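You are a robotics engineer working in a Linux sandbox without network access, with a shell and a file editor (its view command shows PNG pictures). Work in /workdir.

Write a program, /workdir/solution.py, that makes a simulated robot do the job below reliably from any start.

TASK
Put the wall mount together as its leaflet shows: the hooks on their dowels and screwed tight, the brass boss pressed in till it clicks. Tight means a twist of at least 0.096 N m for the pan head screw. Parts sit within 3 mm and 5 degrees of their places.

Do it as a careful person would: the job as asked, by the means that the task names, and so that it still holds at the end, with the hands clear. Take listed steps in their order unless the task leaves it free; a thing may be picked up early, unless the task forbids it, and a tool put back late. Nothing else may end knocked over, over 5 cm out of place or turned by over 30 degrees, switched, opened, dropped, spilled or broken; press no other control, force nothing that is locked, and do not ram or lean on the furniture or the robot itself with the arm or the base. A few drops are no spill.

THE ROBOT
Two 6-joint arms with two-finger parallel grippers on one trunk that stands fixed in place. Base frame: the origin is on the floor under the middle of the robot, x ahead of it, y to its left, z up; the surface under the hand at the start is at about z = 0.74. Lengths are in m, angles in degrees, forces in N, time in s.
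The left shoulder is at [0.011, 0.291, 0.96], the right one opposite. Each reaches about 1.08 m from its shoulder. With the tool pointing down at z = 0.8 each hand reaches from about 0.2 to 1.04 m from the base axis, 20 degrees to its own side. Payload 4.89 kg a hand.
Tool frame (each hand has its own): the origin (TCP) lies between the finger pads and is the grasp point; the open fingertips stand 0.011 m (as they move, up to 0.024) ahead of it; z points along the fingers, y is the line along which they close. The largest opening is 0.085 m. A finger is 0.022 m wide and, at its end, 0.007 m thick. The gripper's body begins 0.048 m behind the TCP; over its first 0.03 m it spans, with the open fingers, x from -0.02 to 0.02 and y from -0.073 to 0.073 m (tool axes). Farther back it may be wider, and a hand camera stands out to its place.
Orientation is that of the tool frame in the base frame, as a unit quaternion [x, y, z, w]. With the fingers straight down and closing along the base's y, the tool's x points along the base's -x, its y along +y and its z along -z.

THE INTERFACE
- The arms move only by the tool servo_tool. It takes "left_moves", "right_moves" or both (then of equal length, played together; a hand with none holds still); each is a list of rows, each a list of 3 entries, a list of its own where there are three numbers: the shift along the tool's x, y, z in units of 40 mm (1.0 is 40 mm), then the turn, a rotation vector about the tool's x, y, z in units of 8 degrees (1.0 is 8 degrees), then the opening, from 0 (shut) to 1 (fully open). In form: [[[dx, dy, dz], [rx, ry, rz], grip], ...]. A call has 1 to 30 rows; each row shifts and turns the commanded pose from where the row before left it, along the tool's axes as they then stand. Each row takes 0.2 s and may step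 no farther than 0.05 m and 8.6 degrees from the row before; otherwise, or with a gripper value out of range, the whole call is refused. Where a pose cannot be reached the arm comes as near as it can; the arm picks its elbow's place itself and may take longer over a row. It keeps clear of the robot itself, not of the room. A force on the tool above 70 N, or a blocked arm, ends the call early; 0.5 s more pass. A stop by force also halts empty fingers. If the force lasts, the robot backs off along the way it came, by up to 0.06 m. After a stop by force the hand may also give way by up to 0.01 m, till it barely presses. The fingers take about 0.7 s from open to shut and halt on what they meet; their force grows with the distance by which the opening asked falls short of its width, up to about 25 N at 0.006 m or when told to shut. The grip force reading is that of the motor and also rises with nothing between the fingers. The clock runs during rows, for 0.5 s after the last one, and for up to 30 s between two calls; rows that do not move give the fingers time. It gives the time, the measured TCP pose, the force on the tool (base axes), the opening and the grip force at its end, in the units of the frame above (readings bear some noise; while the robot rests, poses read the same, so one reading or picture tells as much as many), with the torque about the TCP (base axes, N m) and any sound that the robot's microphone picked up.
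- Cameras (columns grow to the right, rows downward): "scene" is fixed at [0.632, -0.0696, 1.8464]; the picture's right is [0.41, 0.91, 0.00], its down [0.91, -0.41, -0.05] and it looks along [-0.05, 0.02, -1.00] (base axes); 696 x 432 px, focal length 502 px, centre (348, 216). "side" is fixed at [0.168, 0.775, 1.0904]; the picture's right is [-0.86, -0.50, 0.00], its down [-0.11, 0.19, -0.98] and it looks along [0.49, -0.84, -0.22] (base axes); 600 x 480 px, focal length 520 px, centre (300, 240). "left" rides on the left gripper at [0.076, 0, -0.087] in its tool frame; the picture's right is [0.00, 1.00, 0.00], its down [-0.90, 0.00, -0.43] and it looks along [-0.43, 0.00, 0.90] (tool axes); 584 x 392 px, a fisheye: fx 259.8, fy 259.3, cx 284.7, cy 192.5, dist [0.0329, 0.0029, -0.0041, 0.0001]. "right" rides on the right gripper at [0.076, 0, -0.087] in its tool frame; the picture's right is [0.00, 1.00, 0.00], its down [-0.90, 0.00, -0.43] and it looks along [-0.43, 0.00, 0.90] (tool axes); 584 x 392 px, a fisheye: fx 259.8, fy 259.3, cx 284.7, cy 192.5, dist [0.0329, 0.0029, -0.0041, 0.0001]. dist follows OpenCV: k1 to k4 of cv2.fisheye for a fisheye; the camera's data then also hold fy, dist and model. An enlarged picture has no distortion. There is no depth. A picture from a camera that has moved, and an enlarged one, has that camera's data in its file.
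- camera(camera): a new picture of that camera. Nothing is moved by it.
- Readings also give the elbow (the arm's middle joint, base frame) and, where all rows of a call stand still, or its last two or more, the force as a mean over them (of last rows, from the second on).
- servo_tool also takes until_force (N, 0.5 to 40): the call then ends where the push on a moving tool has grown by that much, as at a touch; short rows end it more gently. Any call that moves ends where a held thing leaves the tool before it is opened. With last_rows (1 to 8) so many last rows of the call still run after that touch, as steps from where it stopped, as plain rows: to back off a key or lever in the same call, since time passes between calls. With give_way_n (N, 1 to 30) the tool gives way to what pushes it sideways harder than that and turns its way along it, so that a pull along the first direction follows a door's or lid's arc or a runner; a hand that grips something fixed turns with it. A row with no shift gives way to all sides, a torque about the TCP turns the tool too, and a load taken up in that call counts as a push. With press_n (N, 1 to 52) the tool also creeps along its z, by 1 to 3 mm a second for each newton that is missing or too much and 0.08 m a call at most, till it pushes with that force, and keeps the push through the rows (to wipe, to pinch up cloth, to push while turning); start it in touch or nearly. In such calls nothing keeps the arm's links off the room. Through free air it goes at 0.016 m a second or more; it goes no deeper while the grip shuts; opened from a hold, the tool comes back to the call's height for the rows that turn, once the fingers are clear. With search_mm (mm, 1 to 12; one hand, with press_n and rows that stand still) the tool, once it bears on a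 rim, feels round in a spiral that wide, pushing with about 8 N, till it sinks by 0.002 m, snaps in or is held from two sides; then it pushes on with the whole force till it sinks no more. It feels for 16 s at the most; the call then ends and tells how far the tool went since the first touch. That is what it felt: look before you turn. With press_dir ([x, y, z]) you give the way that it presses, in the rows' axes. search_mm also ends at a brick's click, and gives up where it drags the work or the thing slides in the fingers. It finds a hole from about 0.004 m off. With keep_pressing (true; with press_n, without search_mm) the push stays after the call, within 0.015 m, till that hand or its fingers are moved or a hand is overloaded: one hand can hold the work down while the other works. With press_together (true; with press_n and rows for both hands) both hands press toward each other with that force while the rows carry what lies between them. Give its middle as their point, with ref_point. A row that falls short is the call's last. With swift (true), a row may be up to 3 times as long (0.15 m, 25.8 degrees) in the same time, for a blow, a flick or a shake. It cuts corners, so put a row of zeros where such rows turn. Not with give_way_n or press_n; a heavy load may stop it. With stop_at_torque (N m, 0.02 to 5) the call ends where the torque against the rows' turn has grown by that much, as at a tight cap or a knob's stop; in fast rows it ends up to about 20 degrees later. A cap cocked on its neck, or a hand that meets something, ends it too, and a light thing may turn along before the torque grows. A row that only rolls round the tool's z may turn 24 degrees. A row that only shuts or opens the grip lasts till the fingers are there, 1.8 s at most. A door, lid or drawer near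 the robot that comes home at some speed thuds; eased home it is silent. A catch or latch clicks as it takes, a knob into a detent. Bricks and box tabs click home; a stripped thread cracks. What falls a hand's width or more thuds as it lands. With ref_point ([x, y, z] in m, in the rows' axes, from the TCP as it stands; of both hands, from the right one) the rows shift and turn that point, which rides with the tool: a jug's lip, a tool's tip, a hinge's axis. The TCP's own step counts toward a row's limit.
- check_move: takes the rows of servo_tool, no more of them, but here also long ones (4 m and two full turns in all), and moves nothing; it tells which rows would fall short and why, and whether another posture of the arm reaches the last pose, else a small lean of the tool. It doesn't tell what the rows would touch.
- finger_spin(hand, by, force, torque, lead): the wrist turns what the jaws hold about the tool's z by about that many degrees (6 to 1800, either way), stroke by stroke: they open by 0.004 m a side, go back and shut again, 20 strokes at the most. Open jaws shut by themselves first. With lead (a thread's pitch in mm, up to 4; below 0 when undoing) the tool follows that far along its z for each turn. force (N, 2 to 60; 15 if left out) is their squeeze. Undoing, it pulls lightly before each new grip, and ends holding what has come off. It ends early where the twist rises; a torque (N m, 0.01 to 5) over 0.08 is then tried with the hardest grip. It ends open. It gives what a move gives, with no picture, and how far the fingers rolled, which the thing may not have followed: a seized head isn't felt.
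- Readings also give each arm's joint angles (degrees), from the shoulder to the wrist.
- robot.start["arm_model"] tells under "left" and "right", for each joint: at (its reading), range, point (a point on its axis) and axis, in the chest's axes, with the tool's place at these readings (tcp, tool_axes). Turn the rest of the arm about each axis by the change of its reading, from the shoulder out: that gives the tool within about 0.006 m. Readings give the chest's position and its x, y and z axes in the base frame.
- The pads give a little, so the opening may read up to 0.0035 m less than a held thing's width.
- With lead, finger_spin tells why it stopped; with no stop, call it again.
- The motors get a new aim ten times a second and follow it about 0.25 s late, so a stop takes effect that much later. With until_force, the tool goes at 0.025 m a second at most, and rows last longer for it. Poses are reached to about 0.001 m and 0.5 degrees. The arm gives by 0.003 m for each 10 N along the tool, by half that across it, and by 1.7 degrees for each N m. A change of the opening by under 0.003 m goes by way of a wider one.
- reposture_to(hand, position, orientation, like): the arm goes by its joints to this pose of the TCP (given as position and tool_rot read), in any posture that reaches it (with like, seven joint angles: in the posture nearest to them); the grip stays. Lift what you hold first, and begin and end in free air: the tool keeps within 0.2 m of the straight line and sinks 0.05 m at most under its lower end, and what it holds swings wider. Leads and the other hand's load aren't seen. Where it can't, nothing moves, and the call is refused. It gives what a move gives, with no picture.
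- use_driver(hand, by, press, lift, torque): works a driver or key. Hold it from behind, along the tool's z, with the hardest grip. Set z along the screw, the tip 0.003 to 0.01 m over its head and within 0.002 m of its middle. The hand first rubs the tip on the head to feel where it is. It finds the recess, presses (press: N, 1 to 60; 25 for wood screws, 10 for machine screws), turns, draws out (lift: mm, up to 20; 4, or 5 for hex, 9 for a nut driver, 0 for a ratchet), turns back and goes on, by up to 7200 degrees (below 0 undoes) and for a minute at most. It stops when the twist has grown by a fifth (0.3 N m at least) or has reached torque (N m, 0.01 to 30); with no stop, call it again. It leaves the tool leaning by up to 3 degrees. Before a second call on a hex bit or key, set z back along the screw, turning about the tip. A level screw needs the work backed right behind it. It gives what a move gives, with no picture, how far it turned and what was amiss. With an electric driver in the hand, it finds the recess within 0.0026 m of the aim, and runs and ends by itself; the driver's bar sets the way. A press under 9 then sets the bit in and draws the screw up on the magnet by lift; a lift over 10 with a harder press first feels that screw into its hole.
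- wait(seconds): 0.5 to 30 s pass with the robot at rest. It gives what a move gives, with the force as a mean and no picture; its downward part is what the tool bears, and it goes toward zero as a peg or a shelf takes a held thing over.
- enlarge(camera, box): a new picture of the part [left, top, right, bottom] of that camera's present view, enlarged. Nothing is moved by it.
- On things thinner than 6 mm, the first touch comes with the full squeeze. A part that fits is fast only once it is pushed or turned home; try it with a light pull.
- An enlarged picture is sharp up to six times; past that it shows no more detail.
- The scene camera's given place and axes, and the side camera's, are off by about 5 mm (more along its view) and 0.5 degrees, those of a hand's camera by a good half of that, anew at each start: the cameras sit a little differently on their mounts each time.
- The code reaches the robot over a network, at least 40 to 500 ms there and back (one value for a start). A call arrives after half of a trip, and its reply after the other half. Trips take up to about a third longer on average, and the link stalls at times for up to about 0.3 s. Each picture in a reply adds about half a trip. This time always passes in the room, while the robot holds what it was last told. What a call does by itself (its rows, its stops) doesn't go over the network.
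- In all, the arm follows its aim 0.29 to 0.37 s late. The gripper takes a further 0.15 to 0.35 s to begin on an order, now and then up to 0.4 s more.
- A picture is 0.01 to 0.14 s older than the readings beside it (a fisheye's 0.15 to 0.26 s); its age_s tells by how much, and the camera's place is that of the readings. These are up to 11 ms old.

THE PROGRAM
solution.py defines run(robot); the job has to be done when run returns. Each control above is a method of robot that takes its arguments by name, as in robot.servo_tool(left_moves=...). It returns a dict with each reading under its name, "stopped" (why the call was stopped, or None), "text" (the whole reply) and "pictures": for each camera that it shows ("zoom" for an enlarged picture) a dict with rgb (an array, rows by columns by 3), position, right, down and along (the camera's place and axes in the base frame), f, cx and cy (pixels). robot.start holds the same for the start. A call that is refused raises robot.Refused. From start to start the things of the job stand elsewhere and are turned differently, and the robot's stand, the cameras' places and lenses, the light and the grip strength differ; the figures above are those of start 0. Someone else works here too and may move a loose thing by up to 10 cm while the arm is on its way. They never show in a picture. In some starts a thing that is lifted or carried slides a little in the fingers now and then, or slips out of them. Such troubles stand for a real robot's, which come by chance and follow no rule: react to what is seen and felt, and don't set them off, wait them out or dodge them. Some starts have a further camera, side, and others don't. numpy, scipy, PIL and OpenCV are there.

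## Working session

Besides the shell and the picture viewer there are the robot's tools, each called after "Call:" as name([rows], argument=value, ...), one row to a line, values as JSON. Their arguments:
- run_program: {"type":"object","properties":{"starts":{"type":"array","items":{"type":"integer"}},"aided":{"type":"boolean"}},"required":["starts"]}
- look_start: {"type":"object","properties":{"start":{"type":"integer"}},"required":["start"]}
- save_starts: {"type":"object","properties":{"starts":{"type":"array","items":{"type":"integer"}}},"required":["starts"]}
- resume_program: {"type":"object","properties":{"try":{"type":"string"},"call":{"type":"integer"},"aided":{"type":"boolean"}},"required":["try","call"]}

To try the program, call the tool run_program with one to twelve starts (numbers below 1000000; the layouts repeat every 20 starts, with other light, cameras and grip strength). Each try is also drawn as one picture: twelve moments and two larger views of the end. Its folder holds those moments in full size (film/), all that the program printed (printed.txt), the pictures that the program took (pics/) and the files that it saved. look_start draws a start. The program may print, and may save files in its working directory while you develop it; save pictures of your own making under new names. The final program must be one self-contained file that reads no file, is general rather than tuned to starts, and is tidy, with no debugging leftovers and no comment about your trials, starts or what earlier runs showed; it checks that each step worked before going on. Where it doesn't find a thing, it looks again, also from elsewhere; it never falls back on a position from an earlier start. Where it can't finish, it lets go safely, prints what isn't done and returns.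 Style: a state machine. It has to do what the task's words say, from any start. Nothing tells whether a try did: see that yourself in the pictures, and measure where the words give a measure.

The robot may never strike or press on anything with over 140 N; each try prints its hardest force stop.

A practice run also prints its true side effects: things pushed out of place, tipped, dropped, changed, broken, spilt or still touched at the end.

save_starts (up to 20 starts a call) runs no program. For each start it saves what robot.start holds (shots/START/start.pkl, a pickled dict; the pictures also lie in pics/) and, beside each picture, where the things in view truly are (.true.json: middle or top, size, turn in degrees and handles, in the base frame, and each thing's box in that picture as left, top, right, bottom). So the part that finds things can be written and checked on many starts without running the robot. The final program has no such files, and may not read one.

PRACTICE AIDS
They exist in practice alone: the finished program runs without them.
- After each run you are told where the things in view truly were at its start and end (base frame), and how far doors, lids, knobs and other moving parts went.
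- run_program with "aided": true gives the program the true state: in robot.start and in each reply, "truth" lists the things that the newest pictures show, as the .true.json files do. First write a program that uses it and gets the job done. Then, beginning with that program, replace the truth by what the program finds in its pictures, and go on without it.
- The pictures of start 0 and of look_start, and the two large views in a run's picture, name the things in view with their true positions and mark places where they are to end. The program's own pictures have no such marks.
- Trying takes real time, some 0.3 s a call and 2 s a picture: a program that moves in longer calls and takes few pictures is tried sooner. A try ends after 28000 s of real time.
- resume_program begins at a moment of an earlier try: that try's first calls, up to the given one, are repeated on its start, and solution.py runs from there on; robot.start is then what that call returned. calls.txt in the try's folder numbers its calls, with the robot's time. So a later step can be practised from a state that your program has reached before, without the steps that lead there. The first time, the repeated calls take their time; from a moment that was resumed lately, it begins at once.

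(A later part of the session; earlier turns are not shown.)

```bash
cd /workdir; cat src/p1.py src/p2.py
```

```text
"""Put the wall mount together: two dowels, two hooks, two screws, the boss.

The parts are found by fitting their known shapes to the edges in the hand
cameras' pictures. A state machine takes them through the leaflet's steps and
checks each step by feel and by sight. Lengths are in metres, angles in degrees.
"""
import enum
import itertools
import math
from dataclasses import dataclass, replace

import cv2
import numpy as np
from scipy.ndimage import maximum_filter1d
from scipy.optimize import least_squares
from scipy.spatial.transform import Rotation

MM = 0.001
X, Y, Z = np.eye(3)


class Mishap(Exception):
    """Something did not go as planned; the step in hand has to be taken up again."""


# ---------------------------------------------------------------- poses

def unit(v):
    return v / np.maximum(np.linalg.norm(v, axis=-1, keepdims=True), 1e-12)


def shift(*offset):
    pose = np.eye(4)
    pose[:3, 3] = offset if len(offset) == 3 else offset[0]
    return pose


def turn(axis, degrees):
    pose = np.eye(4)
    pose[:3, :3] = cv2.Rodrigues(np.asarray(axis, float) * math.radians(degrees))[0]
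    return pose


def inverse(pose):
    back = np.eye(4)
    back[:3, :3] = pose[:3, :3].T
    back[:3, 3] = -pose[:3, :3].T @ pose[:3, 3]
    return back


def carry(pose, points):
    return np.asarray(points) @ pose[:3, :3].T + pose[:3, 3]


def place_of(pose):
    return pose[:3, 3].copy()


def placed(pose, point):
    """The same orientation at another place."""
    moved = pose.copy()
    moved[:3, 3] = point
    return moved


def turn_vector(pose):
    return np.degrees(Rotation.from_matrix(pose[:3, :3]).as_rotvec())


def swing(a, b):
    """The smallest turn that takes direction a to direction b."""
    axis = np.cross(a, b)
    return turn(unit(axis), math.degrees(math.atan2(np.linalg.norm(axis), a @ b)))


def tilt_of(pose):
    return math.degrees(math.acos(np.clip(pose[2, 2], -1, 1)))


def heading_of(pose):
    return math.degrees(math.atan2(pose[1, 0], pose[0, 0]))


def wrapped(degrees):
    return (degrees + 180) % 360 - 180


def apart(a, b):
    """Level distance between two points."""
    return math.hypot(a[0] - b[0], a[1] - b[1])


def lattice(low, high, step):
    axes = [np.arange(a, b + step / 2, step) for a, b in zip(low, high)]
    return np.stack(np.meshgrid(*axes), -1).reshape(-1, len(axes))


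def box_span(start, way, low, high):
    """How far along each ray it enters and leaves a box."""
    way = np.where(np.abs(way) < 1e-9, 1e-9, way)
    a, b = (low - start) / way, (high - start) / way
    return np.minimum(a, b).max(-1), np.maximum(a, b).min(-1)


# ---------------------------------------------------------------- shapes

class Shape:
    """A solid made of stacked closed rings, with the edges a camera can see of it."""

    def __init__(self, rings, axis, inside, circles=(), step=1.2 * MM, crease=0.5):
        self.inside = inside
        corners = rings.reshape(-1, 3)
        self.low, self.high = corners.min(0), corners.max(0)
        self.middle = (self.low + self.high) / 2
        self.radius = np.linalg.norm(corners - self.middle, axis=1).max()
        following = np.roll(rings, -1, axis=1)
        sides = unit(np.cross(following[:-1] - rings[1:], following[1:] - rings[:-1]))
        cap = np.broadcast_to(axis, (1,) + rings.shape[1:])
        faces = np.concatenate([-cap, sides, cap])
        pairs = [(rings, following, faces[:-1], faces[1:]),
                 (rings[:-1], rings[1:], np.roll(sides, 1, axis=1), sides)]
        a, b, n1, n2 = (np.concatenate([p[k].reshape(-1, 3) for p in pairs]) for k in range(4))
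        bend = np.degrees(np.arccos(np.clip((n1 * n2).sum(1), -1, 1)))
        sharp = np.where(bend > 32, crease * np.minimum(bend, 90) / 90, 0.0)
        for centre, radius, weight in circles:
            rim = centre + radius * ring_of(32)
            up = np.tile(Z, (32, 1))
            a, b = np.vstack([a, rim]), np.vstack([b, np.roll(rim, -1, axis=0)])
            n1, n2 = np.vstack([n1, up]), np.vstack([n2, up])
            sharp = np.append(sharp, np.full(32, weight))
        length = np.linalg.norm(b - a, axis=1)
        count = np.ceil(length / step).astype(int)
        edge = np.repeat(np.arange(len(a)), count)
        part = (np.arange(len(edge)) - (np.cumsum(count) - count)[edge] + 0.5) / count[edge]
        self.points = a[edge] + (b - a)[edge] * part[:, None]
        self.tangents, self.length = unit(b - a)[edge], (length / np.maximum(count, 1))[edge]
        self.n1, self.n2, self.sharp = n1[edge], n2[edge], sharp[edge]
        filling = lattice(self.low, self.high, 3.5 * step)
        filling = filling[inside(filling) & ~inside(filling + 3.5 * step * Z)]
        filling[:, 2] = np.minimum(filling[:, 2] + 3.5 * step, self.high[2])
        cells = np.unique(np.round(self.points / (3.5 * step)), axis=0, return_index=True)[1]
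        self.cloud = np.vstack([self.points[cells], filling])

    def edges(self, eye):
        """Outline and creases that face the eye: points, tangents, weights."""
        sight = unit(eye - self.points)
        f1, f2 = (self.n1 * sight).sum(1), (self.n2 * sight).sum(1)
        weight = np.where(f1 * f2 < 0, 1.0, np.where(f1 > 0, self.sharp, 0.0))
        weight = weight * self.length * np.sqrt(np.maximum(1 - (self.tangents * sight).sum(1) ** 2, 0))
        keep = weight > 0
        return self.points[keep], self.tangents[keep], weight[keep]

    def hides(self, points, eye):
        """Which points this solid hides from the eye."""
        way = unit(eye - points)
        near, far = box_span(points, way, self.low, self.high)
        near = np.maximum(near, 0.7 * MM)
        hit = np.flatnonzero(far > near)
        along = near[hit, None] + (far - near)[hit, None] * np.linspace(0, 1, 28)
        covered = np.zeros(len(points), bool)
        covered[hit] = self.inside(points[hit, None] + way[hit, None] * along[..., None]).any(1)
        return covered


def hidden(points, eye, things):
    """Which points the (shape, pose) pairs hide from the eye."""
    covered = np.zeros(len(points), bool)
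    for shape, pose in things:
        back = inverse(pose)
        covered |= shape.hides(carry(back, points), carry(back, eye))
    return covered


def ring_of(count):
    angle = np.linspace(0, 2 * np.pi, count, endpoint=False)
    return np.stack([np.cos(angle), np.sin(angle), 0 * angle], 1)


def lathe(profile, circles=(), **options):
    """A round solid from (radius, height) pairs in mm; circles are (height, radius, weight)."""
    radius, height = np.array(profile, float).T * MM
    rings = radius[:, None, None] * ring_of(40) + height[:, None, None] * Z

    def inside(p):
        limit = np.interp(p[..., 2], height, radius, left=0, right=0)
        return (np.hypot(p[..., 0], p[..., 1]) < limit - 0.3 * MM) & (p[..., 2] < height[-1] - 0.1 * MM)

    return Shape(rings, Z, inside, [(h * MM * Z, r * MM, w) for h, r, w in circles], **options)


def prism(outline, layers, axes, circles=(), **options):
    """An outline (mm, anticlockwise in the first two axes) drawn through (level, inset) layers."""
    outline = np.array(outline, float)
    along = unit(np.roll(outline, -1, axis=0) - outline)
    inward = np.stack([-along[:, 1], along[:, 0]], 1)
    before = np.roll(inward, 1, axis=0)
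    mitre = (inward + before) / (1 + (inward * before).sum(1))[:, None]
    axes = np.array(axes)
    rings = np.array([np.c_[outline + inset * mitre, np.full(len(outline), level)] for level, inset in layers])
    corner = outline.min(0) - 2
    size = np.ceil((outline.max(0) + 2 - corner) * 4).astype(int)
    mask = cv2.fillPoly(np.zeros(size[::-1], np.uint8), [np.round((outline - corner) * 4).astype(np.int32)], 1)
    depth = cv2.distanceTransform(mask, cv2.DIST_L2, 5) / 4
    levels, insets = np.array(layers, float).T

    def inside(p):
        q = p @ axes.T / MM
        cell = np.clip(((q[..., :2] - corner) * 4 + 0.5).astype(int), 0, size - 1)
        within = (q[..., 2] > levels[0] + 0.1) & (q[..., 2] < levels[-1] - 0.1)
        return within & (depth[cell[..., 1], cell[..., 0]] > np.interp(q[..., 2], levels, insets) + 0.5)

    return Shape(rings @ axes * MM, axes[2], inside, circles, **options)


def block(side, height, bore):
    half = side / 2
    square = [(-half, -half), (half, -half), (half, half), (-half, half)]
    return prism(square, [(0, 0), (height, 0)], (X, Y, Z), [(height * MM * Z, bore * MM, 4.0)], crease=0.3)


# Each part's origin is the middle of the end that goes into its hole; z is up.
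DOWEL = lathe([(3.2, 0), (4, 0.8), (4, 29.2), (3.2, 30)], step=0.8 * MM, crease=1.2)
SCREW = lathe([(1.9, 0), (2.45, 0.6), (2.45, 24), (4.45, 24.05), (4.45, 27), (3.65, 28)],
              [(28, 2.85, 0.5)], step=0.8 * MM, crease=0.8)
BOSS = lathe([(5.2, 0), (5.9, 0.7), (5.9, 8), (16.6, 8.05), (18, 9), (18, 16.1), (16.5, 17.6), (12, 17.65),
              (7, 18.9), (0.5, 19.6)], [(17.7, 14, 0.5)], crease=1.0)
DRIVER = lathe([(0.4, 0), (2.75, 6), (2.75, 75.6), (7, 75.7), (12.1, 80.4), (12.1, 85.8), (8.7, 94.6),
                (13.8, 105.4), (13.8, 158.4), (8, 170)], step=1.6 * MM)

# The hook's origin is its dowel hole; its x runs from the foot to the nose.
HOOK_BORE = np.array([-45, 0, 11]) * MM
HOOK = prism([(26, 0), (26, 14.5), (24.5, 18), (21, 20.8), (15.5, 23.3), (10.5, 26), (7, 30), (5.2, 35.5),
              (4.8, 41), (6, 47), (8.5, 52.5), (12.5, 57.3), (17.5, 60.5), (21.7, 62.8), (22.5, 65),
              (21.5, 67.5), (18.5, 70.3), (14.5, 71.7), (-2.5, 71.7), (-7.5, 70.3), (-11.5, 67.5),
              (-14.2, 63.5), (-15.5, 58), (-15.2, 52), (-14.5, 45), (-14, 39), (-14.5, 34.5), (-16.5, 29.5),
              (-20, 24.5), (-24.5, 19.5), (-29, 14.3), (-35, 11), (-55, 11), (-57, 9), (-57, 0)],
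             [(-9.5, 0.7), (-8.8, 0), (8.8, 0), (9.5, 0.7)], (X, Z, -Y), [(HOOK_BORE, 2.75 * MM, 3.0)], crease=0.8)

# The plaque's origin is the middle of its top face; its x runs from the screw holes to the dowel holes.
PLAQUE_THICKNESS = 18.7 * MM
BOSS_HOLE = np.array([-12.2, 0, 0]) * MM
DOWEL_HOLES = [np.array([4.8, y, 0]) * MM for y in (72, -72)]
PILOT_HOLES = [hole + HOOK_BORE[0] * X for hole in DOWEL_HOLES]
PLAQUE_HOLES = ([(BOSS_HOLE, 6.27 * MM)] + [(hole, 4.17 * MM) for hole in DOWEL_HOLES]
                + [(hole, 2.3 * MM) for hole in PILOT_HOLES])
PLAQUE = prism([(67, -121), (67, 121), (65, 125), (5, 185), (0, 187), (-5, 185), (-65, 125), (-67, 121),
                (-67, -121), (-65, -125), (-5, -185), (0, -187), (5, -185), (65, -125)],
               [(-18.7, 0), (-4, 0), (-2.5, 0.3), (-1.2, 1.2), (-0.3, 2.5), (0, 4)], (X, Y, Z),
               [(hole, radius, 6.0) for hole, radius in PLAQUE_HOLES], step=2 * MM)

# The project board and what is fixed to it, in the plaque's frame.
BOARD = -PLAQUE_THICKNESS
TABLE = BOARD - 12 * MM
BOARD_SPAN = np.array([(-185, -430), (335, 430)]) * MM
PEG = lathe([(7.5, 0), (7.5, 12)])
STAND = block(42, 50, 3.7)
STAND_SPOT = np.array([65 * MM, -330 * MM, BOARD])
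FIXTURES = ([(PEG, np.array([sx * x * MM, sy * y * MM, BOARD]))
             for x, y in ((77, 104), (36, 166)) for sx in (1, -1) for sy in (1, -1)]
            + [(block(25, 10, 4.6), np.array([-85 * MM, y * MM, BOARD])) for y in (260, 320)]
            + [(block(22, 12, 3.1), np.array([-85 * MM, y * MM, BOARD])) for y in (-255, -315)]
            + [(block(29, 8, 6.7), np.array([0, -260 * MM, BOARD])), (STAND, STAND_SPOT)])
LEAFLET = np.array([(140 * MM + 193 * MM * s, y * MM, BOARD + 265 * MM * s)
                    for s in np.linspace(0, 1, 28) for y in np.linspace(-210, 210, 36)])


# ---------------------------------------------------------------- the hand

FULL_OPENING = 0.085
DOWN = turn(Y, 180)


def fingertip(opening):
    """How far the fingertips stand ahead of the grasp point."""
    return 24.2 * MM - 57 * MM + math.sqrt((57 * MM) ** 2 - (opening / 2 - 5.2 * MM) ** 2)


def hand_boxes(opening):
    """The hand as boxes (low and high corner) in the tool frame; the two pads come first."""
    tip, half = fingertip(opening) / MM, opening / 2 / MM
    boxes = []
    for x, inner, outer, back, front in ((11, half, half + 6.5, tip - 38, tip),
                                         (11, half, half + 13, tip - 42, tip - 6),
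                                         (19, half, min(half + 45, 75), tip - 62, tip - 40)):
        boxes += [((-x, inner, back), (x, outer, front)), ((-x, -outer, back), (x, -inner, front))]
    wide = 63 + 0.28 * half
    boxes += [((-20, -wide, -100), (20, wide, min(tip - 62, -44))),
              ((-38, -27, -290), (38, 27, -96)), ((-27, -38, -290), (27, 38, -96)),
              ((38, -16, -128), (102, 16, -80)), ((-52, -15, -124), (-28, 15, -80))]
    return np.array(boxes) * MM


# ---------------------------------------------------------------- vision

BINS = 8


def camera_pose(picture):
    axes = np.stack([picture["right"], picture["down"], picture["along"]], 1)
    pose = shift(picture["position"])
    pose[:3, :3] = Rotation.from_matrix(axes).as_matrix()
    return pose


def sample(image, uv):
    """The image's values at picture coordinates of shape (rows, columns, 2)."""
    return cv2.remap(image, (uv - 0.5).astype(np.float32), None, cv2.INTER_LINEAR, borderMode=cv2.BORDER_REPLICATE)


def behind_hands(points, eye, hands, margin=0.8 * MM):
    """Which points the (tool pose, boxes) pairs hide from the eye."""
    covered = np.zeros(len(points), bool)
    for tool, boxes in hands:
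        local, lens = carry(inverse(tool), points)[:, None], carry(inverse(tool), eye)
        boxes = boxes[~((lens > boxes[:, 0] - 0.01) & (lens < boxes[:, 1] + 0.01)).all(1)]
        near, far = box_span(local, lens - local, boxes[:, 0] - margin, boxes[:, 1] + margin)
        covered |= ((far > np.maximum(near, 0)) & (near < 1)).any(1)
    return covered


class View:
    """An undistorted picture with its camera's pose and its edge field."""

    def __init__(self, picture, mount=np.eye(4), hands=()):
        self.reported = camera_pose(picture)
        self.remount(mount)
        self.f, self.centre = picture["f"], np.array([picture["cx"], picture["cy"]])
        self.size = np.array(picture["rgb"].shape[1::-1])
        self.hands = hands
        self.logs = np.log(cv2.GaussianBlur(picture["rgb"].astype(np.float32), (0, 0), 0.9) + 12)
        red, green, blue = np.moveaxis(self.logs, -1, 0)
        self.tensor = np.zeros(self.logs.shape, np.float32)
        for channel in ((red + green + blue) / 3, (red - blue) / 2, (2 * green - red - blue) / 4):
            gx, gy = (cv2.Sobel(channel, cv2.CV_32F, k, 1 - k, scale=1 / 8) for k in (1, 0))
            floor = max(4 * float(np.median(np.hypot(gx[::3, ::3], gy[::3, ::3]))), 0.012)
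            self.tensor += np.dstack([gx * gx, gx * gy, gy * gy]) / floor ** 2
        self.ridges = None

    def remount(self, mount):
        self.pose = self.reported @ mount
        self.eye = place_of(self.pose)

    def displace(self, offset):
        self.eye = self.eye + offset

    def project(self, points):
        local = (points - self.eye) @ self.pose[:3, :3]
        return self.centre + self.f * local[..., :2] / np.maximum(local[..., 2:], 1e-3)

    def pixel(self, point):
        """The size of a pixel at that point."""
        return max(float((point - self.eye) @ self.pose[:3, 2]), 0.02) / self.f

    def shows(self, points):
        """Which points lie in the picture and not behind a hand."""
        uv = self.project(points)
        seen = ((uv > 2) & (uv < self.size - 2)).all(-1)
        return seen & ~behind_hands(points, self.eye, self.hands)

    def normals(self, points, tangents):
        """Unit normals, in the picture, of edges in space."""
        along = unit(self.project(points + MM * tangents) - self.project(points))
        return np.stack([along[:, 1], -along[:, 0]], 1)

    def bins(self, points, tangents):
        """Which of the orientation maps each edge belongs to."""
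        nx, ny = self.normals(points, tangents).T
        return np.round(np.arctan2(ny, nx) * BINS / np.pi).astype(np.int32) % BINS

    def redness(self, points):
        """The median logarithm of red over blue at the points."""
        red, _, blue = sample(self.logs, self.project(points)[None])[0].T
        return float(np.median(red - blue))

    def discount(self, points, reach):
        """Wipe out the edges within reach of these points, since something known accounts for them."""
        keep = np.ones(self.size[::-1], np.uint8)
        points = points[self.shows(points)]
        for point, (u, v) in zip(points, self.project(points).astype(int)):
            cv2.circle(keep, (u, v), int(reach / self.pixel(point) + 1.5), 0, -1)
        self.tensor, self.ridges = self.tensor * keep[..., None], None

    def orientation_maps(self, slack):
        """For each edge direction, how well an edge lies within slack pixels, less the local clutter."""
        if self.ridges is None:
            xx, xy, yy = np.moveaxis(self.tensor, -1, 0)
            angle, power = np.arctan2(2 * xy, xx - yy) / 2, np.hypot(xx - yy, 2 * xy)
            grid = np.dstack(np.meshgrid(np.arange(self.size[0]), np.arange(self.size[1]))) + 0.5
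            across = np.dstack([np.cos(angle), np.sin(angle)])
            crest = (power >= sample(power, grid + across)) & (power >= sample(power, grid - across))
            strength = crest * power / (power + 1)
            self.ridges = [strength * np.maximum(np.cos(2 * (angle - k * np.pi / BINS)), 0) ** 2 for k in range(BINS)]
        reach = max(int(round(slack)), 1)
        disc = cv2.getStructuringElement(cv2.MORPH_ELLIPSE, (2 * reach + 1, 2 * reach + 1))
        maps = [cv2.blur(cv2.dilate(ridge.astype(np.float32), disc), (reach | 1, reach | 1)) for ridge in self.ridges]
        maps = np.array([m - 0.6 * cv2.blur(m, (12 * reach + 1, 12 * reach + 1)) for m in maps])
        maps[:, [0, -1]] = maps[:, :, [0, -1]] = 0
        return maps


def evenly(weight, count=64):
    """Indices spread evenly over the weights."""
    return np.searchsorted(np.cumsum(weight), (np.arange(count) + 0.5) / count * weight.sum())


def scan(view, shape, rests, spots, step, count):
    """The best separate poses of a shape that rests in one of these ways on one of these spots."""
    spots = spots[(np.abs(view.project(spots) - view.size / 2) < view.size / 2 + 20).all(1)]
    if not len(spots):
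        return []
    maps = view.orientation_maps(0.8 * step / view.pixel(spots.mean(0)))
    if len(spots) > 1000:
        blob = int(2 * shape.radius / view.pixel(spots.mean(0))) | 1
        busy = cv2.blur(np.maximum(maps.max(0), 0), (blob, blob))
        cells = np.clip(view.project(spots + carry(rests[0], shape.middle)).astype(int), 0, view.size - 1)
        spots = spots[busy[cells[:, 1], cells[:, 0]] > 0.1]
    lens = np.array([[view.f, 0, view.centre[0]], [0, view.f, view.centre[1]], [0, 0, 1]]) @ view.pose[:3, :3].T
    best, best_rest = np.full(len(spots), -1.0), np.zeros(len(spots), int)
    tile = np.floor(spots[:, :2] / 0.11) @ [1, 1000]
    for key in np.unique(tile):
        group = np.flatnonzero(tile == key)
        centre = spots[group].mean(0)
        offsets = ((spots[group] - centre) @ lens.T).astype(np.float32)
        for index, rest in enumerate(rests):
            pose = shift(centre) @ rest
            eye = carry(inverse(pose), view.eye)
            points, tangents, weight = shape.edges(eye)
            picks = evenly(weight)
            picks = picks[~shape.hides(points[picks], eye)]
            points = carry(pose, points[picks])
            bins = view.bins(points, tangents[picks] @ pose[:3, :3].T)
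            base = ((points - view.eye) @ lens.T).astype(np.float32)
            scale = 1 / (offsets[:, 2:] + base[:, 2])
            u = np.clip(((offsets[:, :1] + base[:, 0]) * scale).astype(np.int32), 0, view.size[0] - 1)
            v = np.clip(((offsets[:, 1:2] + base[:, 1]) * scale).astype(np.int32), 0, view.size[1] - 1)
            score = maps.ravel().take((bins * view.size[1] + v) * view.size[0] + u).mean(1)
            better = score > best[group]
            best[group[better]], best_rest[group[better]] = score[better], index
    found = []
    while len(found) < count and len(best) and best.max() > 0.15:
        k = best.argmax()
        found.append(shift(spots[k]) @ rests[best_rest[k]])
        best[np.linalg.norm(spots - spots[k], axis=1) < max(3 * step, 0.3 * shape.radius)] = -1
    return found


def match_edges(view, points, tangents, slack):
    """For each edge point: the way across the edge, how far the picture's edge lies, and how clear it is."""
    across = unit(np.cross(tangents, view.eye - points))
    offsets = np.linspace(-2.4, 2.4, 33) * slack
    uv = view.project(points[:, None] + across[:, None] * offsets[:, None])
    nx, ny = view.normals(points, tangents).T[..., None]
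    xx, xy, yy = np.moveaxis(sample(view.tensor, uv), -1, 0)
    power = xx * nx * nx + 2 * xy * nx * ny + yy * ny * ny
    clear = np.maximum(power - 2 * (xx + yy - power), 0) / (xx + yy + 1)
    crest = np.zeros(power.shape, bool)
    crest[:, 1:-1] = (power[:, 1:-1] >= power[:, :-2]) & (power[:, 1:-1] > power[:, 2:])
    rating = crest * clear * np.exp(-0.5 * (offsets / slack) ** 2)
    row, pick = np.arange(len(points)), np.clip(rating.argmax(1), 1, len(offsets) - 2)
    before, top, after = (power[row, pick + k] for k in (-1, 0, 1))
    between = np.clip(0.5 * (before - after) / np.minimum(before - 2 * top + after, -1e-9), -0.5, 0.5)
    return across, offsets[pick] + between * (offsets[1] - offsets[0]), rating[row, pick]


def visible_edges(view, shape, pose, floor=None, others=()):
    """The edge points of a shape that the view shows, their tangents and weights, and their share of all."""
    eye = carry(inverse(pose), view.eye)
    points, tangents, weight = shape.edges(eye)
    keep = ~shape.hides(points, eye)
    points, tangents, weight = carry(pose, points[keep]), tangents[keep] @ pose[:3, :3].T, weight[keep]
    if floor is not None:
        weight = weight * (points[:, 2] > floor)
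    keep = view.shows(points) & (weight > 0) & ~hidden(points, view.eye, others)
    return points[keep], tangents[keep], weight[keep], weight[keep].sum() / max(weight.sum(), 1e-9)


def support(uv, weight, rating):
    """How clear the edges are in the weaker half of an outline's sectors."""
    around = uv - weight @ uv / weight.sum()
    order = np.argsort(np.arctan2(around[:, 1], around[:, 0]))
    sector = (np.cumsum(weight[order]) / weight.sum() * 5.999).astype(int)
    means = np.bincount(sector, (weight * rating)[order], 6) / (np.bincount(sector, weight[order], 6) + 1e-12)
    return np.sort(means)[:3].mean()


@dataclass
class Fit:
    pose: np.ndarray
    score: float
    seen: float


def fit(views, shape, pose, freedom, slack, frame=None, floor=None, others=()):
    """Pull a shape onto the edges in one or more views.

    freedom gives the likely error of the pose (mm along, degrees about the axes of frame; 0 holds it).
    Edges under the height floor or behind the other (shape, pose) pairs are left out.
    """
    frame = shift(place_of(pose)) if frame is None else frame
    spread = np.array(freedom, float) * np.repeat([MM, math.pi / 180], 3)
    finest = [max(1.3 * view.pixel(carry(pose, shape.middle)), 0.25 * MM) for view in views]
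    ratio = max(slack / min(finest), 1)
    state = np.zeros(6)
    for stage in [*np.geomspace(ratio, 1, 2 + int(2 * math.log2(ratio))) * min(finest), 0, 0]:
        moved = frame @ shift(state[:3]) @ turn(state[3:], 180 / math.pi)
        current = moved @ inverse(frame) @ pose
        stiffness, pull = np.eye(6), -np.divide(state, spread, out=np.zeros(6), where=spread > 0)
        agreement = seen = 1e-9
        for view, least in zip(views, finest):
            points, tangents, weight, share = visible_edges(view, shape, current, floor, others)
            if len(points) < 8:
                continue
            width = max(stage, least)
            across, gap, rating = match_edges(view, points, tangents, width)
            lever = np.cross(points - place_of(moved), across)
            slope = np.hstack([across @ frame[:3, :3], lever @ frame[:3, :3]]) * spread
            trust = weight * rating / (4 * MM) / (0.5 * width) ** 2
            stiffness, pull = stiffness + slope.T * trust @ slope, pull + slope.T @ (trust * gap)
            agreement, seen = agreement + share * support(view.project(points), weight, rating), seen + share
        if seen < 1e-6:
            return Fit(current, 0.0, 0.0)
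        state = state + np.linalg.solve(stiffness, pull) * spread
    return Fit(current, agreement / seen, seen / len(views))


SLIDE_STEP = 1.5 * MM


def pin_down(views, shape, poses, slides, freedom, pivot=(0, 0, 0), axes=np.eye(4), **cover):
    """The best fit of a shape that has one of these poses but for one of these slides; the first pose is likeliest."""
    strays = np.array([np.linalg.norm(place_of(pose) - place_of(poses[0])) for pose in poses])
    ratings = -3 * (strays[:, None] + np.linalg.norm(slides, axis=1))
    for view in views:
        maps = view.orientation_maps(0.7 * SLIDE_STEP / view.pixel(carry(poses[0], shape.middle)))
        for rating, pose in zip(ratings, poses):
            points, tangents, weight, share = visible_edges(view, shape, pose, **cover)
            if share > 0.15:
                points, tangents = points[evenly(weight)], tangents[evenly(weight)]
                uv = np.clip(view.project(points + slides[:, None]).astype(int), 0, view.size - 1)
                rating += maps[view.bins(points, tangents), uv[..., 1], uv[..., 0]].mean(1)
    fits = []
    for _ in range(3):
        which, slide = np.unravel_index(ratings.argmax(), ratings.shape)
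        guess = shift(slides[slide]) @ poses[which]
        fits.append(fit(views, shape, guess, freedom, SLIDE_STEP, placed(axes, carry(guess, pivot)), **cover))
        ratings[:, np.linalg.norm(slides - slides[slide], axis=1) < 1.9 * SLIDE_STEP] = -9
    return max(enumerate(fits), key=lambda ranked: ranked[1].score - 0.02 * ranked[0])[1]


def find_hole(view, centre, radius, reach):
    """The middle of a dark round hole in a level face, within reach of centre; None if there is none."""
    rim = ring_of(40)
    grid = np.arange(-reach, reach + 1e-6, max(0.4 * MM, reach / 20))
    tries = centre + np.array([(x, y, 0) for x in grid for y in grid])
    band = max(0.7 * MM, 1.5 * view.pixel(centre))
    outer, inner = (sample(view.logs[..., 0], view.project(tries[:, None] + rim * (radius + k * band))) for k in (1, -1))
    contrast = np.minimum(outer - inner, 0.35).mean(1)
    centre = tries[contrast.argmax()]
    if contrast.max() < 0.2 or not view.shows(centre + rim * (radius + band)).all():
        return None
    offsets = np.linspace(-1.3 * band, 1.3 * band, 41)
    design = np.c_[rim[:, :2], np.ones(len(rim))]
    for _ in range(2):
        rays = view.project(centre + rim[:, None] * (radius + offsets)[:, None])
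        rise = cv2.GaussianBlur(np.gradient(np.exp(sample(view.logs[..., 0], rays)), axis=1), (9, 1), 0)
        peak = np.maximum(rise - 0.5 * rise.max(1, keepdims=True), 0) + 1e-9
        gap, trust = peak @ offsets / peak.sum(1), np.ones(len(rim))
        for _ in range(4):
            answer = np.linalg.lstsq(design * trust[:, None], gap * trust, rcond=None)[0]
            trust = 1 / np.sqrt(1 + ((design @ answer - gap) / (0.12 * band)) ** 2)
        centre = centre + [answer[0], answer[1], 0]
    return centre if abs(answer[2]) < 0.45 * band and trust.mean() > 0.65 else None
```

```bash
cd /workdir; cat src/p3.py
```

```text
# ---------------------------------------------------------------- the parts and the workplace

def resting(shape, pose):
    """The shape turned as in the pose, with its middle over the origin and its lowest point on the level z = 0."""
    x, y, _ = carry(pose, shape.middle)
    return shift(-x, -y, -carry(pose, shape.points)[:, 2].min()) @ pose


def all_round(poses, count):
    return [turn(Z, 360 * k / count) @ pose for pose in poses for k in range(count)]


@dataclass(frozen=True, eq=False)
class Kind:
    name: str
    shape: Shape
    count: int
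    hold: np.ndarray    # the point between the pads
    width: float        # across the pads
    bite: float         # how far the fingertips reach past that point
    standing: list      # its poses on a level support
    fallen: list
    redness: tuple      # its colour against the board's
    grain: float        # the step of the search for it
    round: bool = True


DOWELS = Kind("dowel", DOWEL, 2, 26 * MM * Z, 8 * MM, 7.5 * MM, [np.eye(4)],
              all_round([resting(DOWEL, turn(Y, 90))], 24)[:12], (-0.25, 0.25), 2 * MM)
HOOKS = Kind("hook", HOOK, 2, np.array([-2, 0, 59]) * MM, 19 * MM, 15 * MM, all_round([resting(HOOK, np.eye(4))], 36),
             all_round([resting(HOOK, turn(X, 90)), resting(HOOK, turn(X, -90))], 36), (-0.25, 0.3), 5 * MM, round=False)
SCREWS = Kind("screw", SCREW, 2, 25.5 * MM * Z, 8.9 * MM, 5 * MM, [np.eye(4)],
              all_round([resting(SCREW, turn(Y, 85.2))], 24), (-0.9, 0.05), 2 * MM)
BOSSES = Kind("boss", BOSS, 1, 13.5 * MM * Z, 36 * MM, 6.5 * MM, [np.eye(4)],
              all_round([resting(BOSS, turn(Y, 35))], 12) + [resting(BOSS, turn(Y, 180))], (0.2, 2.0), 3 * MM)
DRIVERS = Kind("screwdriver", DRIVER, 1, 136 * MM * Z, 27.6 * MM, 23 * MM, [np.eye(4)],
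               all_round([resting(DRIVER, turn(Y, 90))], 48), (0.2, 2.5), 6 * MM)
KINDS = (DRIVERS, HOOKS, BOSSES, DOWELS, SCREWS)

# A hook on its side is taken across its waist.
HOOK_WAIST, WAIST_ACROSS, WAIST_WIDTH, WAIST_BITE = np.array([-3.7, 0, 42]) * MM, turn(Y, 4)[:3, 0], 24 * MM, 2.5 * MM


@dataclass(eq=False)
class Part:
    kind: Kind
    pose: np.ndarray
    loose: bool = True

    @property
    def middle(self):
        return carry(self.pose, self.kind.shape.middle)

    @property
    def upright(self):
        return tilt_of(self.pose) < 12


class Workplace:
    """What is known to stand where. A part in a hand is not in it."""

    def __init__(self, plaque):
        self.board = self.plaque = plaque
        self.parts = []

    def things(self, but=None):
        return ([(PLAQUE, self.plaque)] + [(shape, self.board @ shift(spot)) for shape, spot in FIXTURES]
                + [(part.kind.shape, part.pose) for part in self.parts if part is not but])

    def cloud(self, but=None):
        return np.vstack([carry(self.board, LEAFLET)] + [carry(pose, shape.cloud) for shape, pose in self.things(but)])

    def floor(self, points):
        """The height of the table, the board or the plaque under each point."""
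        local = carry(inverse(self.board), points)[..., :2]
        on_board = ((local > BOARD_SPAN[0]) & (local < BOARD_SPAN[1])).all(-1)
        on_plaque = PLAQUE.inside(carry(inverse(self.plaque), points) * [1, 1, 0] - 8 * MM * Z)
        return self.board[2, 3] + np.where(on_plaque, 0, np.where(on_board, BOARD, TABLE))

    def spots(self, centre, reach, step):
        """Places around the centre where a loose thing could rest."""
        spots = centre + lattice((-reach, -reach, 0), (reach, reach, 0), step)
        spots[:, 2] = self.floor(spots)
        return spots

    def free_spots(self, part, near):
        """Places on the board with room to put the part down, the best first."""
        spots = carry(self.board, lattice((-0.14, -0.36, BOARD), (0.1, 0.36, BOARD), 0.04))
        room = np.linalg.norm(spots[:, None, :2] - self.cloud(but=part)[:, :2], axis=2).min(1)
        merit = np.minimum(room, part.kind.shape.radius + 0.035) - 0.05 * np.linalg.norm(spots - near, axis=1)
        return spots[np.argsort(-merit)[:4]]


# ---------------------------------------------------------------- the arms

UPPER_ARM, FOREARM, WRIST_SIDE, WRIST_LINK, WRIST_TO_TOOL = 0.425, 0.392, 0.134, 0.1, 0.242
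LINK_RADIUS = 0.07
GIVE = 0.3 * MM     # along the tool, for each newton
CAMERA = shift(0.076, 0, -0.087) @ turn(Y, -25.45) @ turn(Z, 90)


def pointing(heading, lean=0):
    """The tool down, its camera looking along the heading, its fingers leaning that way."""
    return turn(Z, heading) @ turn(Y, -lean) @ DOWN


def viewpoint(point, heading, slope, distance):
    """The tool pose whose camera sees the point along the heading, slope degrees from straight down."""
    tool = pointing(heading, 0.55 * slope)
    return placed(tool, point - distance * pointing(heading, slope)[:3, 2] - carry(tool, place_of(CAMERA)))


def raised(pose, height):
    return shift(height * Z) @ pose


def box_gaps(points, boxes):
    """The distance from the nearest point to each box."""
    outside = np.maximum(np.maximum(boxes[:, 0] - points[:, None], points[:, None] - boxes[:, 1]), 0)
    return np.sqrt((outside ** 2).sum(-1).min(0, initial=1.0))


def box_corners(boxes):
    return np.vstack([np.where(choice, boxes[:, 1], boxes[:, 0]) for choice in itertools.product((0, 1), repeat=3)])


class Arm:
    """One arm: its readings, the pose it was last sent to, what it holds, and what it can reach."""

    def __init__(self, name, start):
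        self.name, self.side = name, 1 if name == "left" else -1
        self.base = np.add(start["chest position"], start["arm_model"][name]["point"][0])
        self.lens = start["pictures"][name]
        self.mount = np.eye(4)
        self.read(start)
        self.aim, self.opening = self.pose, FULL_OPENING
        self.grasp = None
        self.rest = placed(DOWN, self.base + (0.36, self.side * 0.06, 0.12))

    def read(self, reply):
        self.pose = shift(reply[self.name + "_position"])
        self.pose[:3, :3] = Rotation.from_quat(reply[self.name + "_tool_rot"]).as_matrix()
        self.width, self.force, self.torque = (reply[f"{self.name}_{key}"] for key in ("grip_width", "wrist_force", "ft_torque"))

    def holds(self):
        return abs(self.width - self.grasp.width + MM) < 3.5 * MM

    def posture(self, tool):
        """Points along the links, the turn of the hand about the upright, and whether the arm gets there."""
        wrist = place_of(tool) - WRIST_TO_TOOL * tool[:3, 2]
        x, y, _ = wrist - self.base
        heading = math.atan2(y, x) + self.side * math.asin(WRIST_SIDE / max(math.hypot(x, y), WRIST_SIDE))
        left = np.array([-math.sin(heading), math.cos(heading), 0])
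        link = unit(np.cross(tool[:3, 2], left))
        knee = wrist - WRIST_LINK * link + self.side * WRIST_SIDE * left
        span = np.linalg.norm(knee - self.base)
        out = (knee - self.base) / span
        along = min((span ** 2 + UPPER_ARM ** 2 - FOREARM ** 2) / (2 * span), UPPER_ARM)
        elbow = self.base + along * out + math.sqrt(UPPER_ARM ** 2 - along ** 2) * np.cross(out, left)
        roll = math.degrees(math.atan2(-link @ tool[:3, 1], -link @ tool[:3, 0]))
        spin = heading_of(swing(tool[:3, 2], -Z) @ tool @ DOWN)
        spin += 360 * round((math.degrees(heading) + roll - spin) / 360)
        links = np.array([wrist, wrist - WRIST_LINK * link, *np.linspace(knee, elbow, 5)])
        reached = (0.2 < span < UPPER_ARM + FOREARM - 0.015 and out @ np.cross(left, Z) > 0.25
                   and abs(roll) < 168 and abs(tool[:3, 2] @ left) < 0.88)
        return links, spin, reached

    def reaches(self, tool):
        return self.posture(tool)[2]

    def body(self, tool):
        """The middles of balls that cover the hand and the links."""
        hand = carry(tool, [(0, 0, -0.035), (0, 0, -0.1), (0, 0, -0.17), (0.05, 0, -0.1)])
        return np.vstack([hand, self.posture(tool)[0]])

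    def between(self, start, goal, step, twist):
        """Poses after start up to goal, in a straight line and turning the way that the wrist can."""
        a, b = (np.r_[place_of(pose), turn_vector(swing(-Z, pose[:3, 2]))[:2], self.posture(pose)[1]]
                for pose in (start, goal))
        count = math.ceil(max(np.linalg.norm((b - a)[:3]) / step, np.linalg.norm((b - a)[3:]) / twist, 1))
        return [shift(p[:3]) @ turn((p[3], p[4], 0), 1) @ turn(Z, p[5]) @ DOWN for p in np.linspace(a, b, count + 1)[1:]]


class Room:
    """How much room a hand has among the things of the workplace."""

    def __init__(self, workplace, but=None):
        self.floor, self.cloud = workplace.floor, workplace.cloud(but)
        self.tall = self.cloud[self.cloud[:, 2] > workplace.board[2, 3] + 0.06]

    def gaps(self, arm, tool, opening, loaded=False):
        """The least distance to a thing, and the least height over the floor."""
        boxes = hand_boxes(opening)
        bodies = [(tool, boxes)]
        if loaded and arm.grasp:
            shape = arm.grasp.part.kind.shape
            bodies.append((tool @ arm.grasp.held, np.array([(shape.low, shape.high)])))
        gap = height = 0.03
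        for pose, boxes in bodies:
            local = carry(inverse(pose), self.cloud)
            near = ((local > boxes[:, 0].min(0) - 0.03) & (local < boxes[:, 1].max(0) + 0.03)).all(1)
            corners = carry(pose, box_corners(boxes))
            gap = min(gap, box_gaps(local[near], boxes).min())
            height = min(height, (corners[:, 2] - self.floor(corners)).min())
        links = arm.posture(tool)[0][:4]
        return min(gap, np.linalg.norm(self.tall[:, None] - links, axis=2).min() - LINK_RADIUS), height

    def leeway(self, arm, tool, opening, rise):
        """The least distance to a thing for a hand that goes straight up from this pose; below 0 if it can't."""
        poses = [raised(tool, height) for height in np.arange(0, rise + 0.02, 0.02).clip(max=rise)]
        if not (arm.reaches(poses[0]) and arm.reaches(poses[-1])):
            return -1.0
        least = 1.0
        for pose in poses:
            gap, height = self.gaps(arm, pose, opening)
            if height < 0.4 * MM or gap <= 0:
                return -1.0
            least = min(least, gap)
        return least

    def route(self, arm, goal, clearance=0.015):
        """Stretches of a way to the goal that keeps as low as the things allow; None if there is none."""
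        line = [arm.aim] + arm.between(arm.aim, goal, 0.016, 4.0)
        opening = max(arm.width, arm.opening)
        lifts = np.zeros(len(line))
        for k, pose in enumerate(line):
            while min(self.gaps(arm, raised(pose, lifts[k]), opening, loaded=True)) < clearance:
                lifts[k] += 0.008
                if lifts[k] > 0.4:
                    return None
        lifts = maximum_filter1d(lifts, 3)
        for first, last in itertools.combinations(range(len(line)), 2):
            chord = np.linspace(lifts[first], lifts[last], last - first + 1)
            lifts[first:last + 1] = np.maximum(lifts[first:last + 1], chord)
        across = [raised(pose, lift) for pose, lift in zip(line, lifts)]
        if not all(arm.reaches(pose) for pose in across[3:]):
            return None
        rows = [across[0]]
        for before, pose in zip(across, across[1:]):
            step = inverse(rows[-1]) @ pose
            if np.linalg.norm(place_of(step)) > 0.0495 or np.linalg.norm(turn_vector(step)) > 8.4:
                rows += arm.between(rows[-1], before, 0.0499, 8.5)
        rows += arm.between(rows[-1], across[-1], 0.0499, 8.5)
        up = arm.between(arm.aim, across[0], 0.025, 8) if lifts[0] else []
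        down = [across[-1]] + arm.between(across[-1], goal, 0.02, 8) if lifts[-1] else []
        return up + rows[not up:] + down


def too_close(arm, poses, other, other_pose):
    """Whether one arm, going through these poses, would crowd the other."""
    balls = np.vstack([arm.body(pose) for pose in poses])
    return np.linalg.norm(balls[:, None] - other.body(other_pose), axis=2).min() < 2 * LINK_RADIUS + 0.04


# ---------------------------------------------------------------- grasps

FINGER_PLAY = 11 * MM


@dataclass
class Seat:
    """Where a part goes: its pose at home, and how far it slides down to get there."""
    pose: np.ndarray
    depth: float
    least: float        # it may be let go once it is in this far
    lean: float = 62    # the most that the hand may lean there
    spins: list = range(0, 360, 15)


@dataclass
class Grasp:
    arm: Arm
    part: Part
    held: np.ndarray    # the part's pose in the tool frame
    point: np.ndarray   # the point of the part between the pads
    width: float
    overlap: float      # how far the hand must rise for the fingertips to clear the part
    cost: float
    spin: float = 0.0   # how the part is turned about its axis at the seat
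    short: float = 0.0  # how far above home the fingers must let go

    @property
    def hover(self):
        return max(self.overlap + 0.02, 0.045)


def pinches(part):
    """Ways to have the part between the pads: the point held, the line of closing, the width there, and the bite."""
    kind, (_, sideways, axis) = part.kind, part.pose[:3, :3].T
    if part.upright:
        closings = ring_of(24)[:12] @ part.pose[:3, :3].T if kind.round else [sideways]
        return [(kind.hold, closing, kind.width, kind.bite) for closing in closings]
    if kind is HOOKS:
        return [(HOOK_WAIST, part.pose[:3, :3] @ WAIST_ACROSS, WAIST_WIDTH, WAIST_BITE)]
    level = unit(np.cross(Z, axis))
    ways = [(kind.hold, level, kind.width, kind.bite)]
    if kind is BOSSES:
        ways += [(kind.hold, carry(turn(axis, angle), level), kind.width, kind.bite) for angle in (-25, 25)]
    elif kind is DRIVERS:
        ways += [(kind.hold + along * MM * Z, level, kind.width, kind.bite) for along in (-22, 14)]
    else:
        ways.append((kind.shape.middle, axis, kind.shape.high[2], kind.bite))
    return ways


def holds(part, floor):
    """Tool poses that have the part between the pads, with the point held, the width across it and how askew they are."""
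    leans = range(-45, 46, 15) if part.upright else np.arange(-60, 61, 7.5)
    for (hold, line, width, bite), sign, lean in itertools.product(pinches(part), (1, -1), leans):
        point, closing = carry(part.pose, hold), sign * line
        bite = min(bite, point[2] - floor - abs(closing[2]) * (width + FINGER_PLAY) / 2 - 0.8 * MM)
        ahead = -part.pose[:3, 2] if part.upright else unit(closing[2] * closing - Z)
        tool = np.eye(4)
        tool[:3, :3] = np.stack([np.cross(closing, ahead), closing, ahead], 1)
        tool = tool @ turn(Y, lean)
        sine, cosine = math.sin(math.radians(lean)), math.cos(math.radians(lean))
        side = -np.sign(lean) * max(min(11 * MM - 0.5 * bite / max(abs(sine), 1e-6), 8 * MM), 0)
        within = (bite - (11 * MM - abs(side)) * abs(sine)) / cosine
        askew = abs(lean) + 100 * abs(closing[2]) + 0.3 * np.linalg.norm(hold - part.kind.hold) / MM
        if bite > MM:
            yield placed(tool, point - carry(tool, (side, 0, fingertip(width) - within))), hold, width, askew


def seat_tool(seat, grasp, above=0.0):
    return raised(seat.pose, above) @ turn(Z, grasp.spin) @ inverse(grasp.held)


def awkwardness(arm, tool):
    """Grows as the hand turns from straight ahead and the arm stretches."""
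    links, spin, _ = arm.posture(tool)
    return 0.04 * abs(spin) + 12 * apart(links[0], arm.base)


def complete(grasp, seat, room):
    """Settle how the grasp meets the seat; False if it can't."""
    arm, lean = grasp.arm, tilt_of(seat_tool(seat, grasp) @ DOWN)
    if lean > seat.lean:
        return False
    options = []
    for grasp.spin in seat.spins:
        if arm.reaches(seat_tool(seat, grasp, seat.depth + 0.03)):
            options.append((awkwardness(arm, seat_tool(seat, grasp)), grasp.spin))
    for wanted in (3 * MM, 1 * MM):
        for grasp.short in np.arange(0, seat.depth - seat.least + 1e-6, 2 * MM):
            for cost, grasp.spin in sorted(options):
                tool = seat_tool(seat, grasp, grasp.short)
                if room.leeway(arm, tool, grasp.width + FINGER_PLAY, seat.depth - grasp.short + 0.03) >= 0 \
                        and room.gaps(arm, raised(tool, 2 * MM), grasp.width + FINGER_PLAY)[0] > wanted:
                    grasp.cost += cost + lean + 2 * grasp.short / MM
                    return True
    return False


def plan_grasp(workplace, arms, parts, seat):
    """The best way to take one of the parts to the seat in one grasp; None if there is none."""
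    options = []
    for part in parts:
        top = carry(part.pose, part.kind.shape.cloud)[:, 2].max()
        for tool, point, width, askew in holds(part, workplace.floor(part.middle)):
            overlap = top - carry(tool, box_corners(hand_boxes(width)[:2]))[:, 2].min()
            options += [Grasp(arm, part, inverse(tool) @ part.pose, point, width, overlap, awkwardness(arm, tool) + 2 * askew)
                        for arm in arms if arm.reaches(tool)]
    room, best = Room(workplace), None
    rooms = {part: Room(workplace, but=part) for part in parts}
    for grasp in sorted(options, key=lambda grasp: grasp.cost):
        if best and grasp.cost + 9 > best.cost:
            break
        part, tool = grasp.part, grasp.part.pose @ inverse(grasp.held)
        leeway = room.leeway(grasp.arm, tool, grasp.width + FINGER_PLAY, grasp.hover)
        if leeway < 1.5 * MM:
            continue
        eye = place_of(raised(tool, grasp.hover) @ CAMERA)
        unseen = hidden(carry(part.pose, part.kind.shape.cloud[::5]), eye, workplace.things(but=part)).mean()
        grasp.cost += 30 * unseen + 8 * max(4.5 - leeway / MM, 0)
        if complete(grasp, seat, rooms[part]) and (not best or grasp.cost < best.cost):
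            best = grasp
    return best


def rest_at(spot, part, pose):
    """The seat on a free spot for a part that is turned as in this pose."""
    return Seat(shift(spot) @ resting(part.kind.shape, pose), 0, 0, spins=[0])


def plan_relay(workplace, arms, parts, seat):
    """A grasp, and a place to put its part down turned so that a second grasp gets it to the seat."""
    for part in parts:
        for spot, heading in itertools.product(workplace.free_spots(part, part.middle), range(0, 360, 45)):
            rest = rest_at(spot, part, turn(Z, heading) @ part.pose)
            grasp = plan_grasp(workplace, arms, [part], rest)
            if grasp and plan_grasp(workplace, arms, [Part(part.kind, rest.pose)], seat):
                return grasp, rest
    raise Mishap(f"no grasp takes the {parts[0].kind.name} to its place")
```

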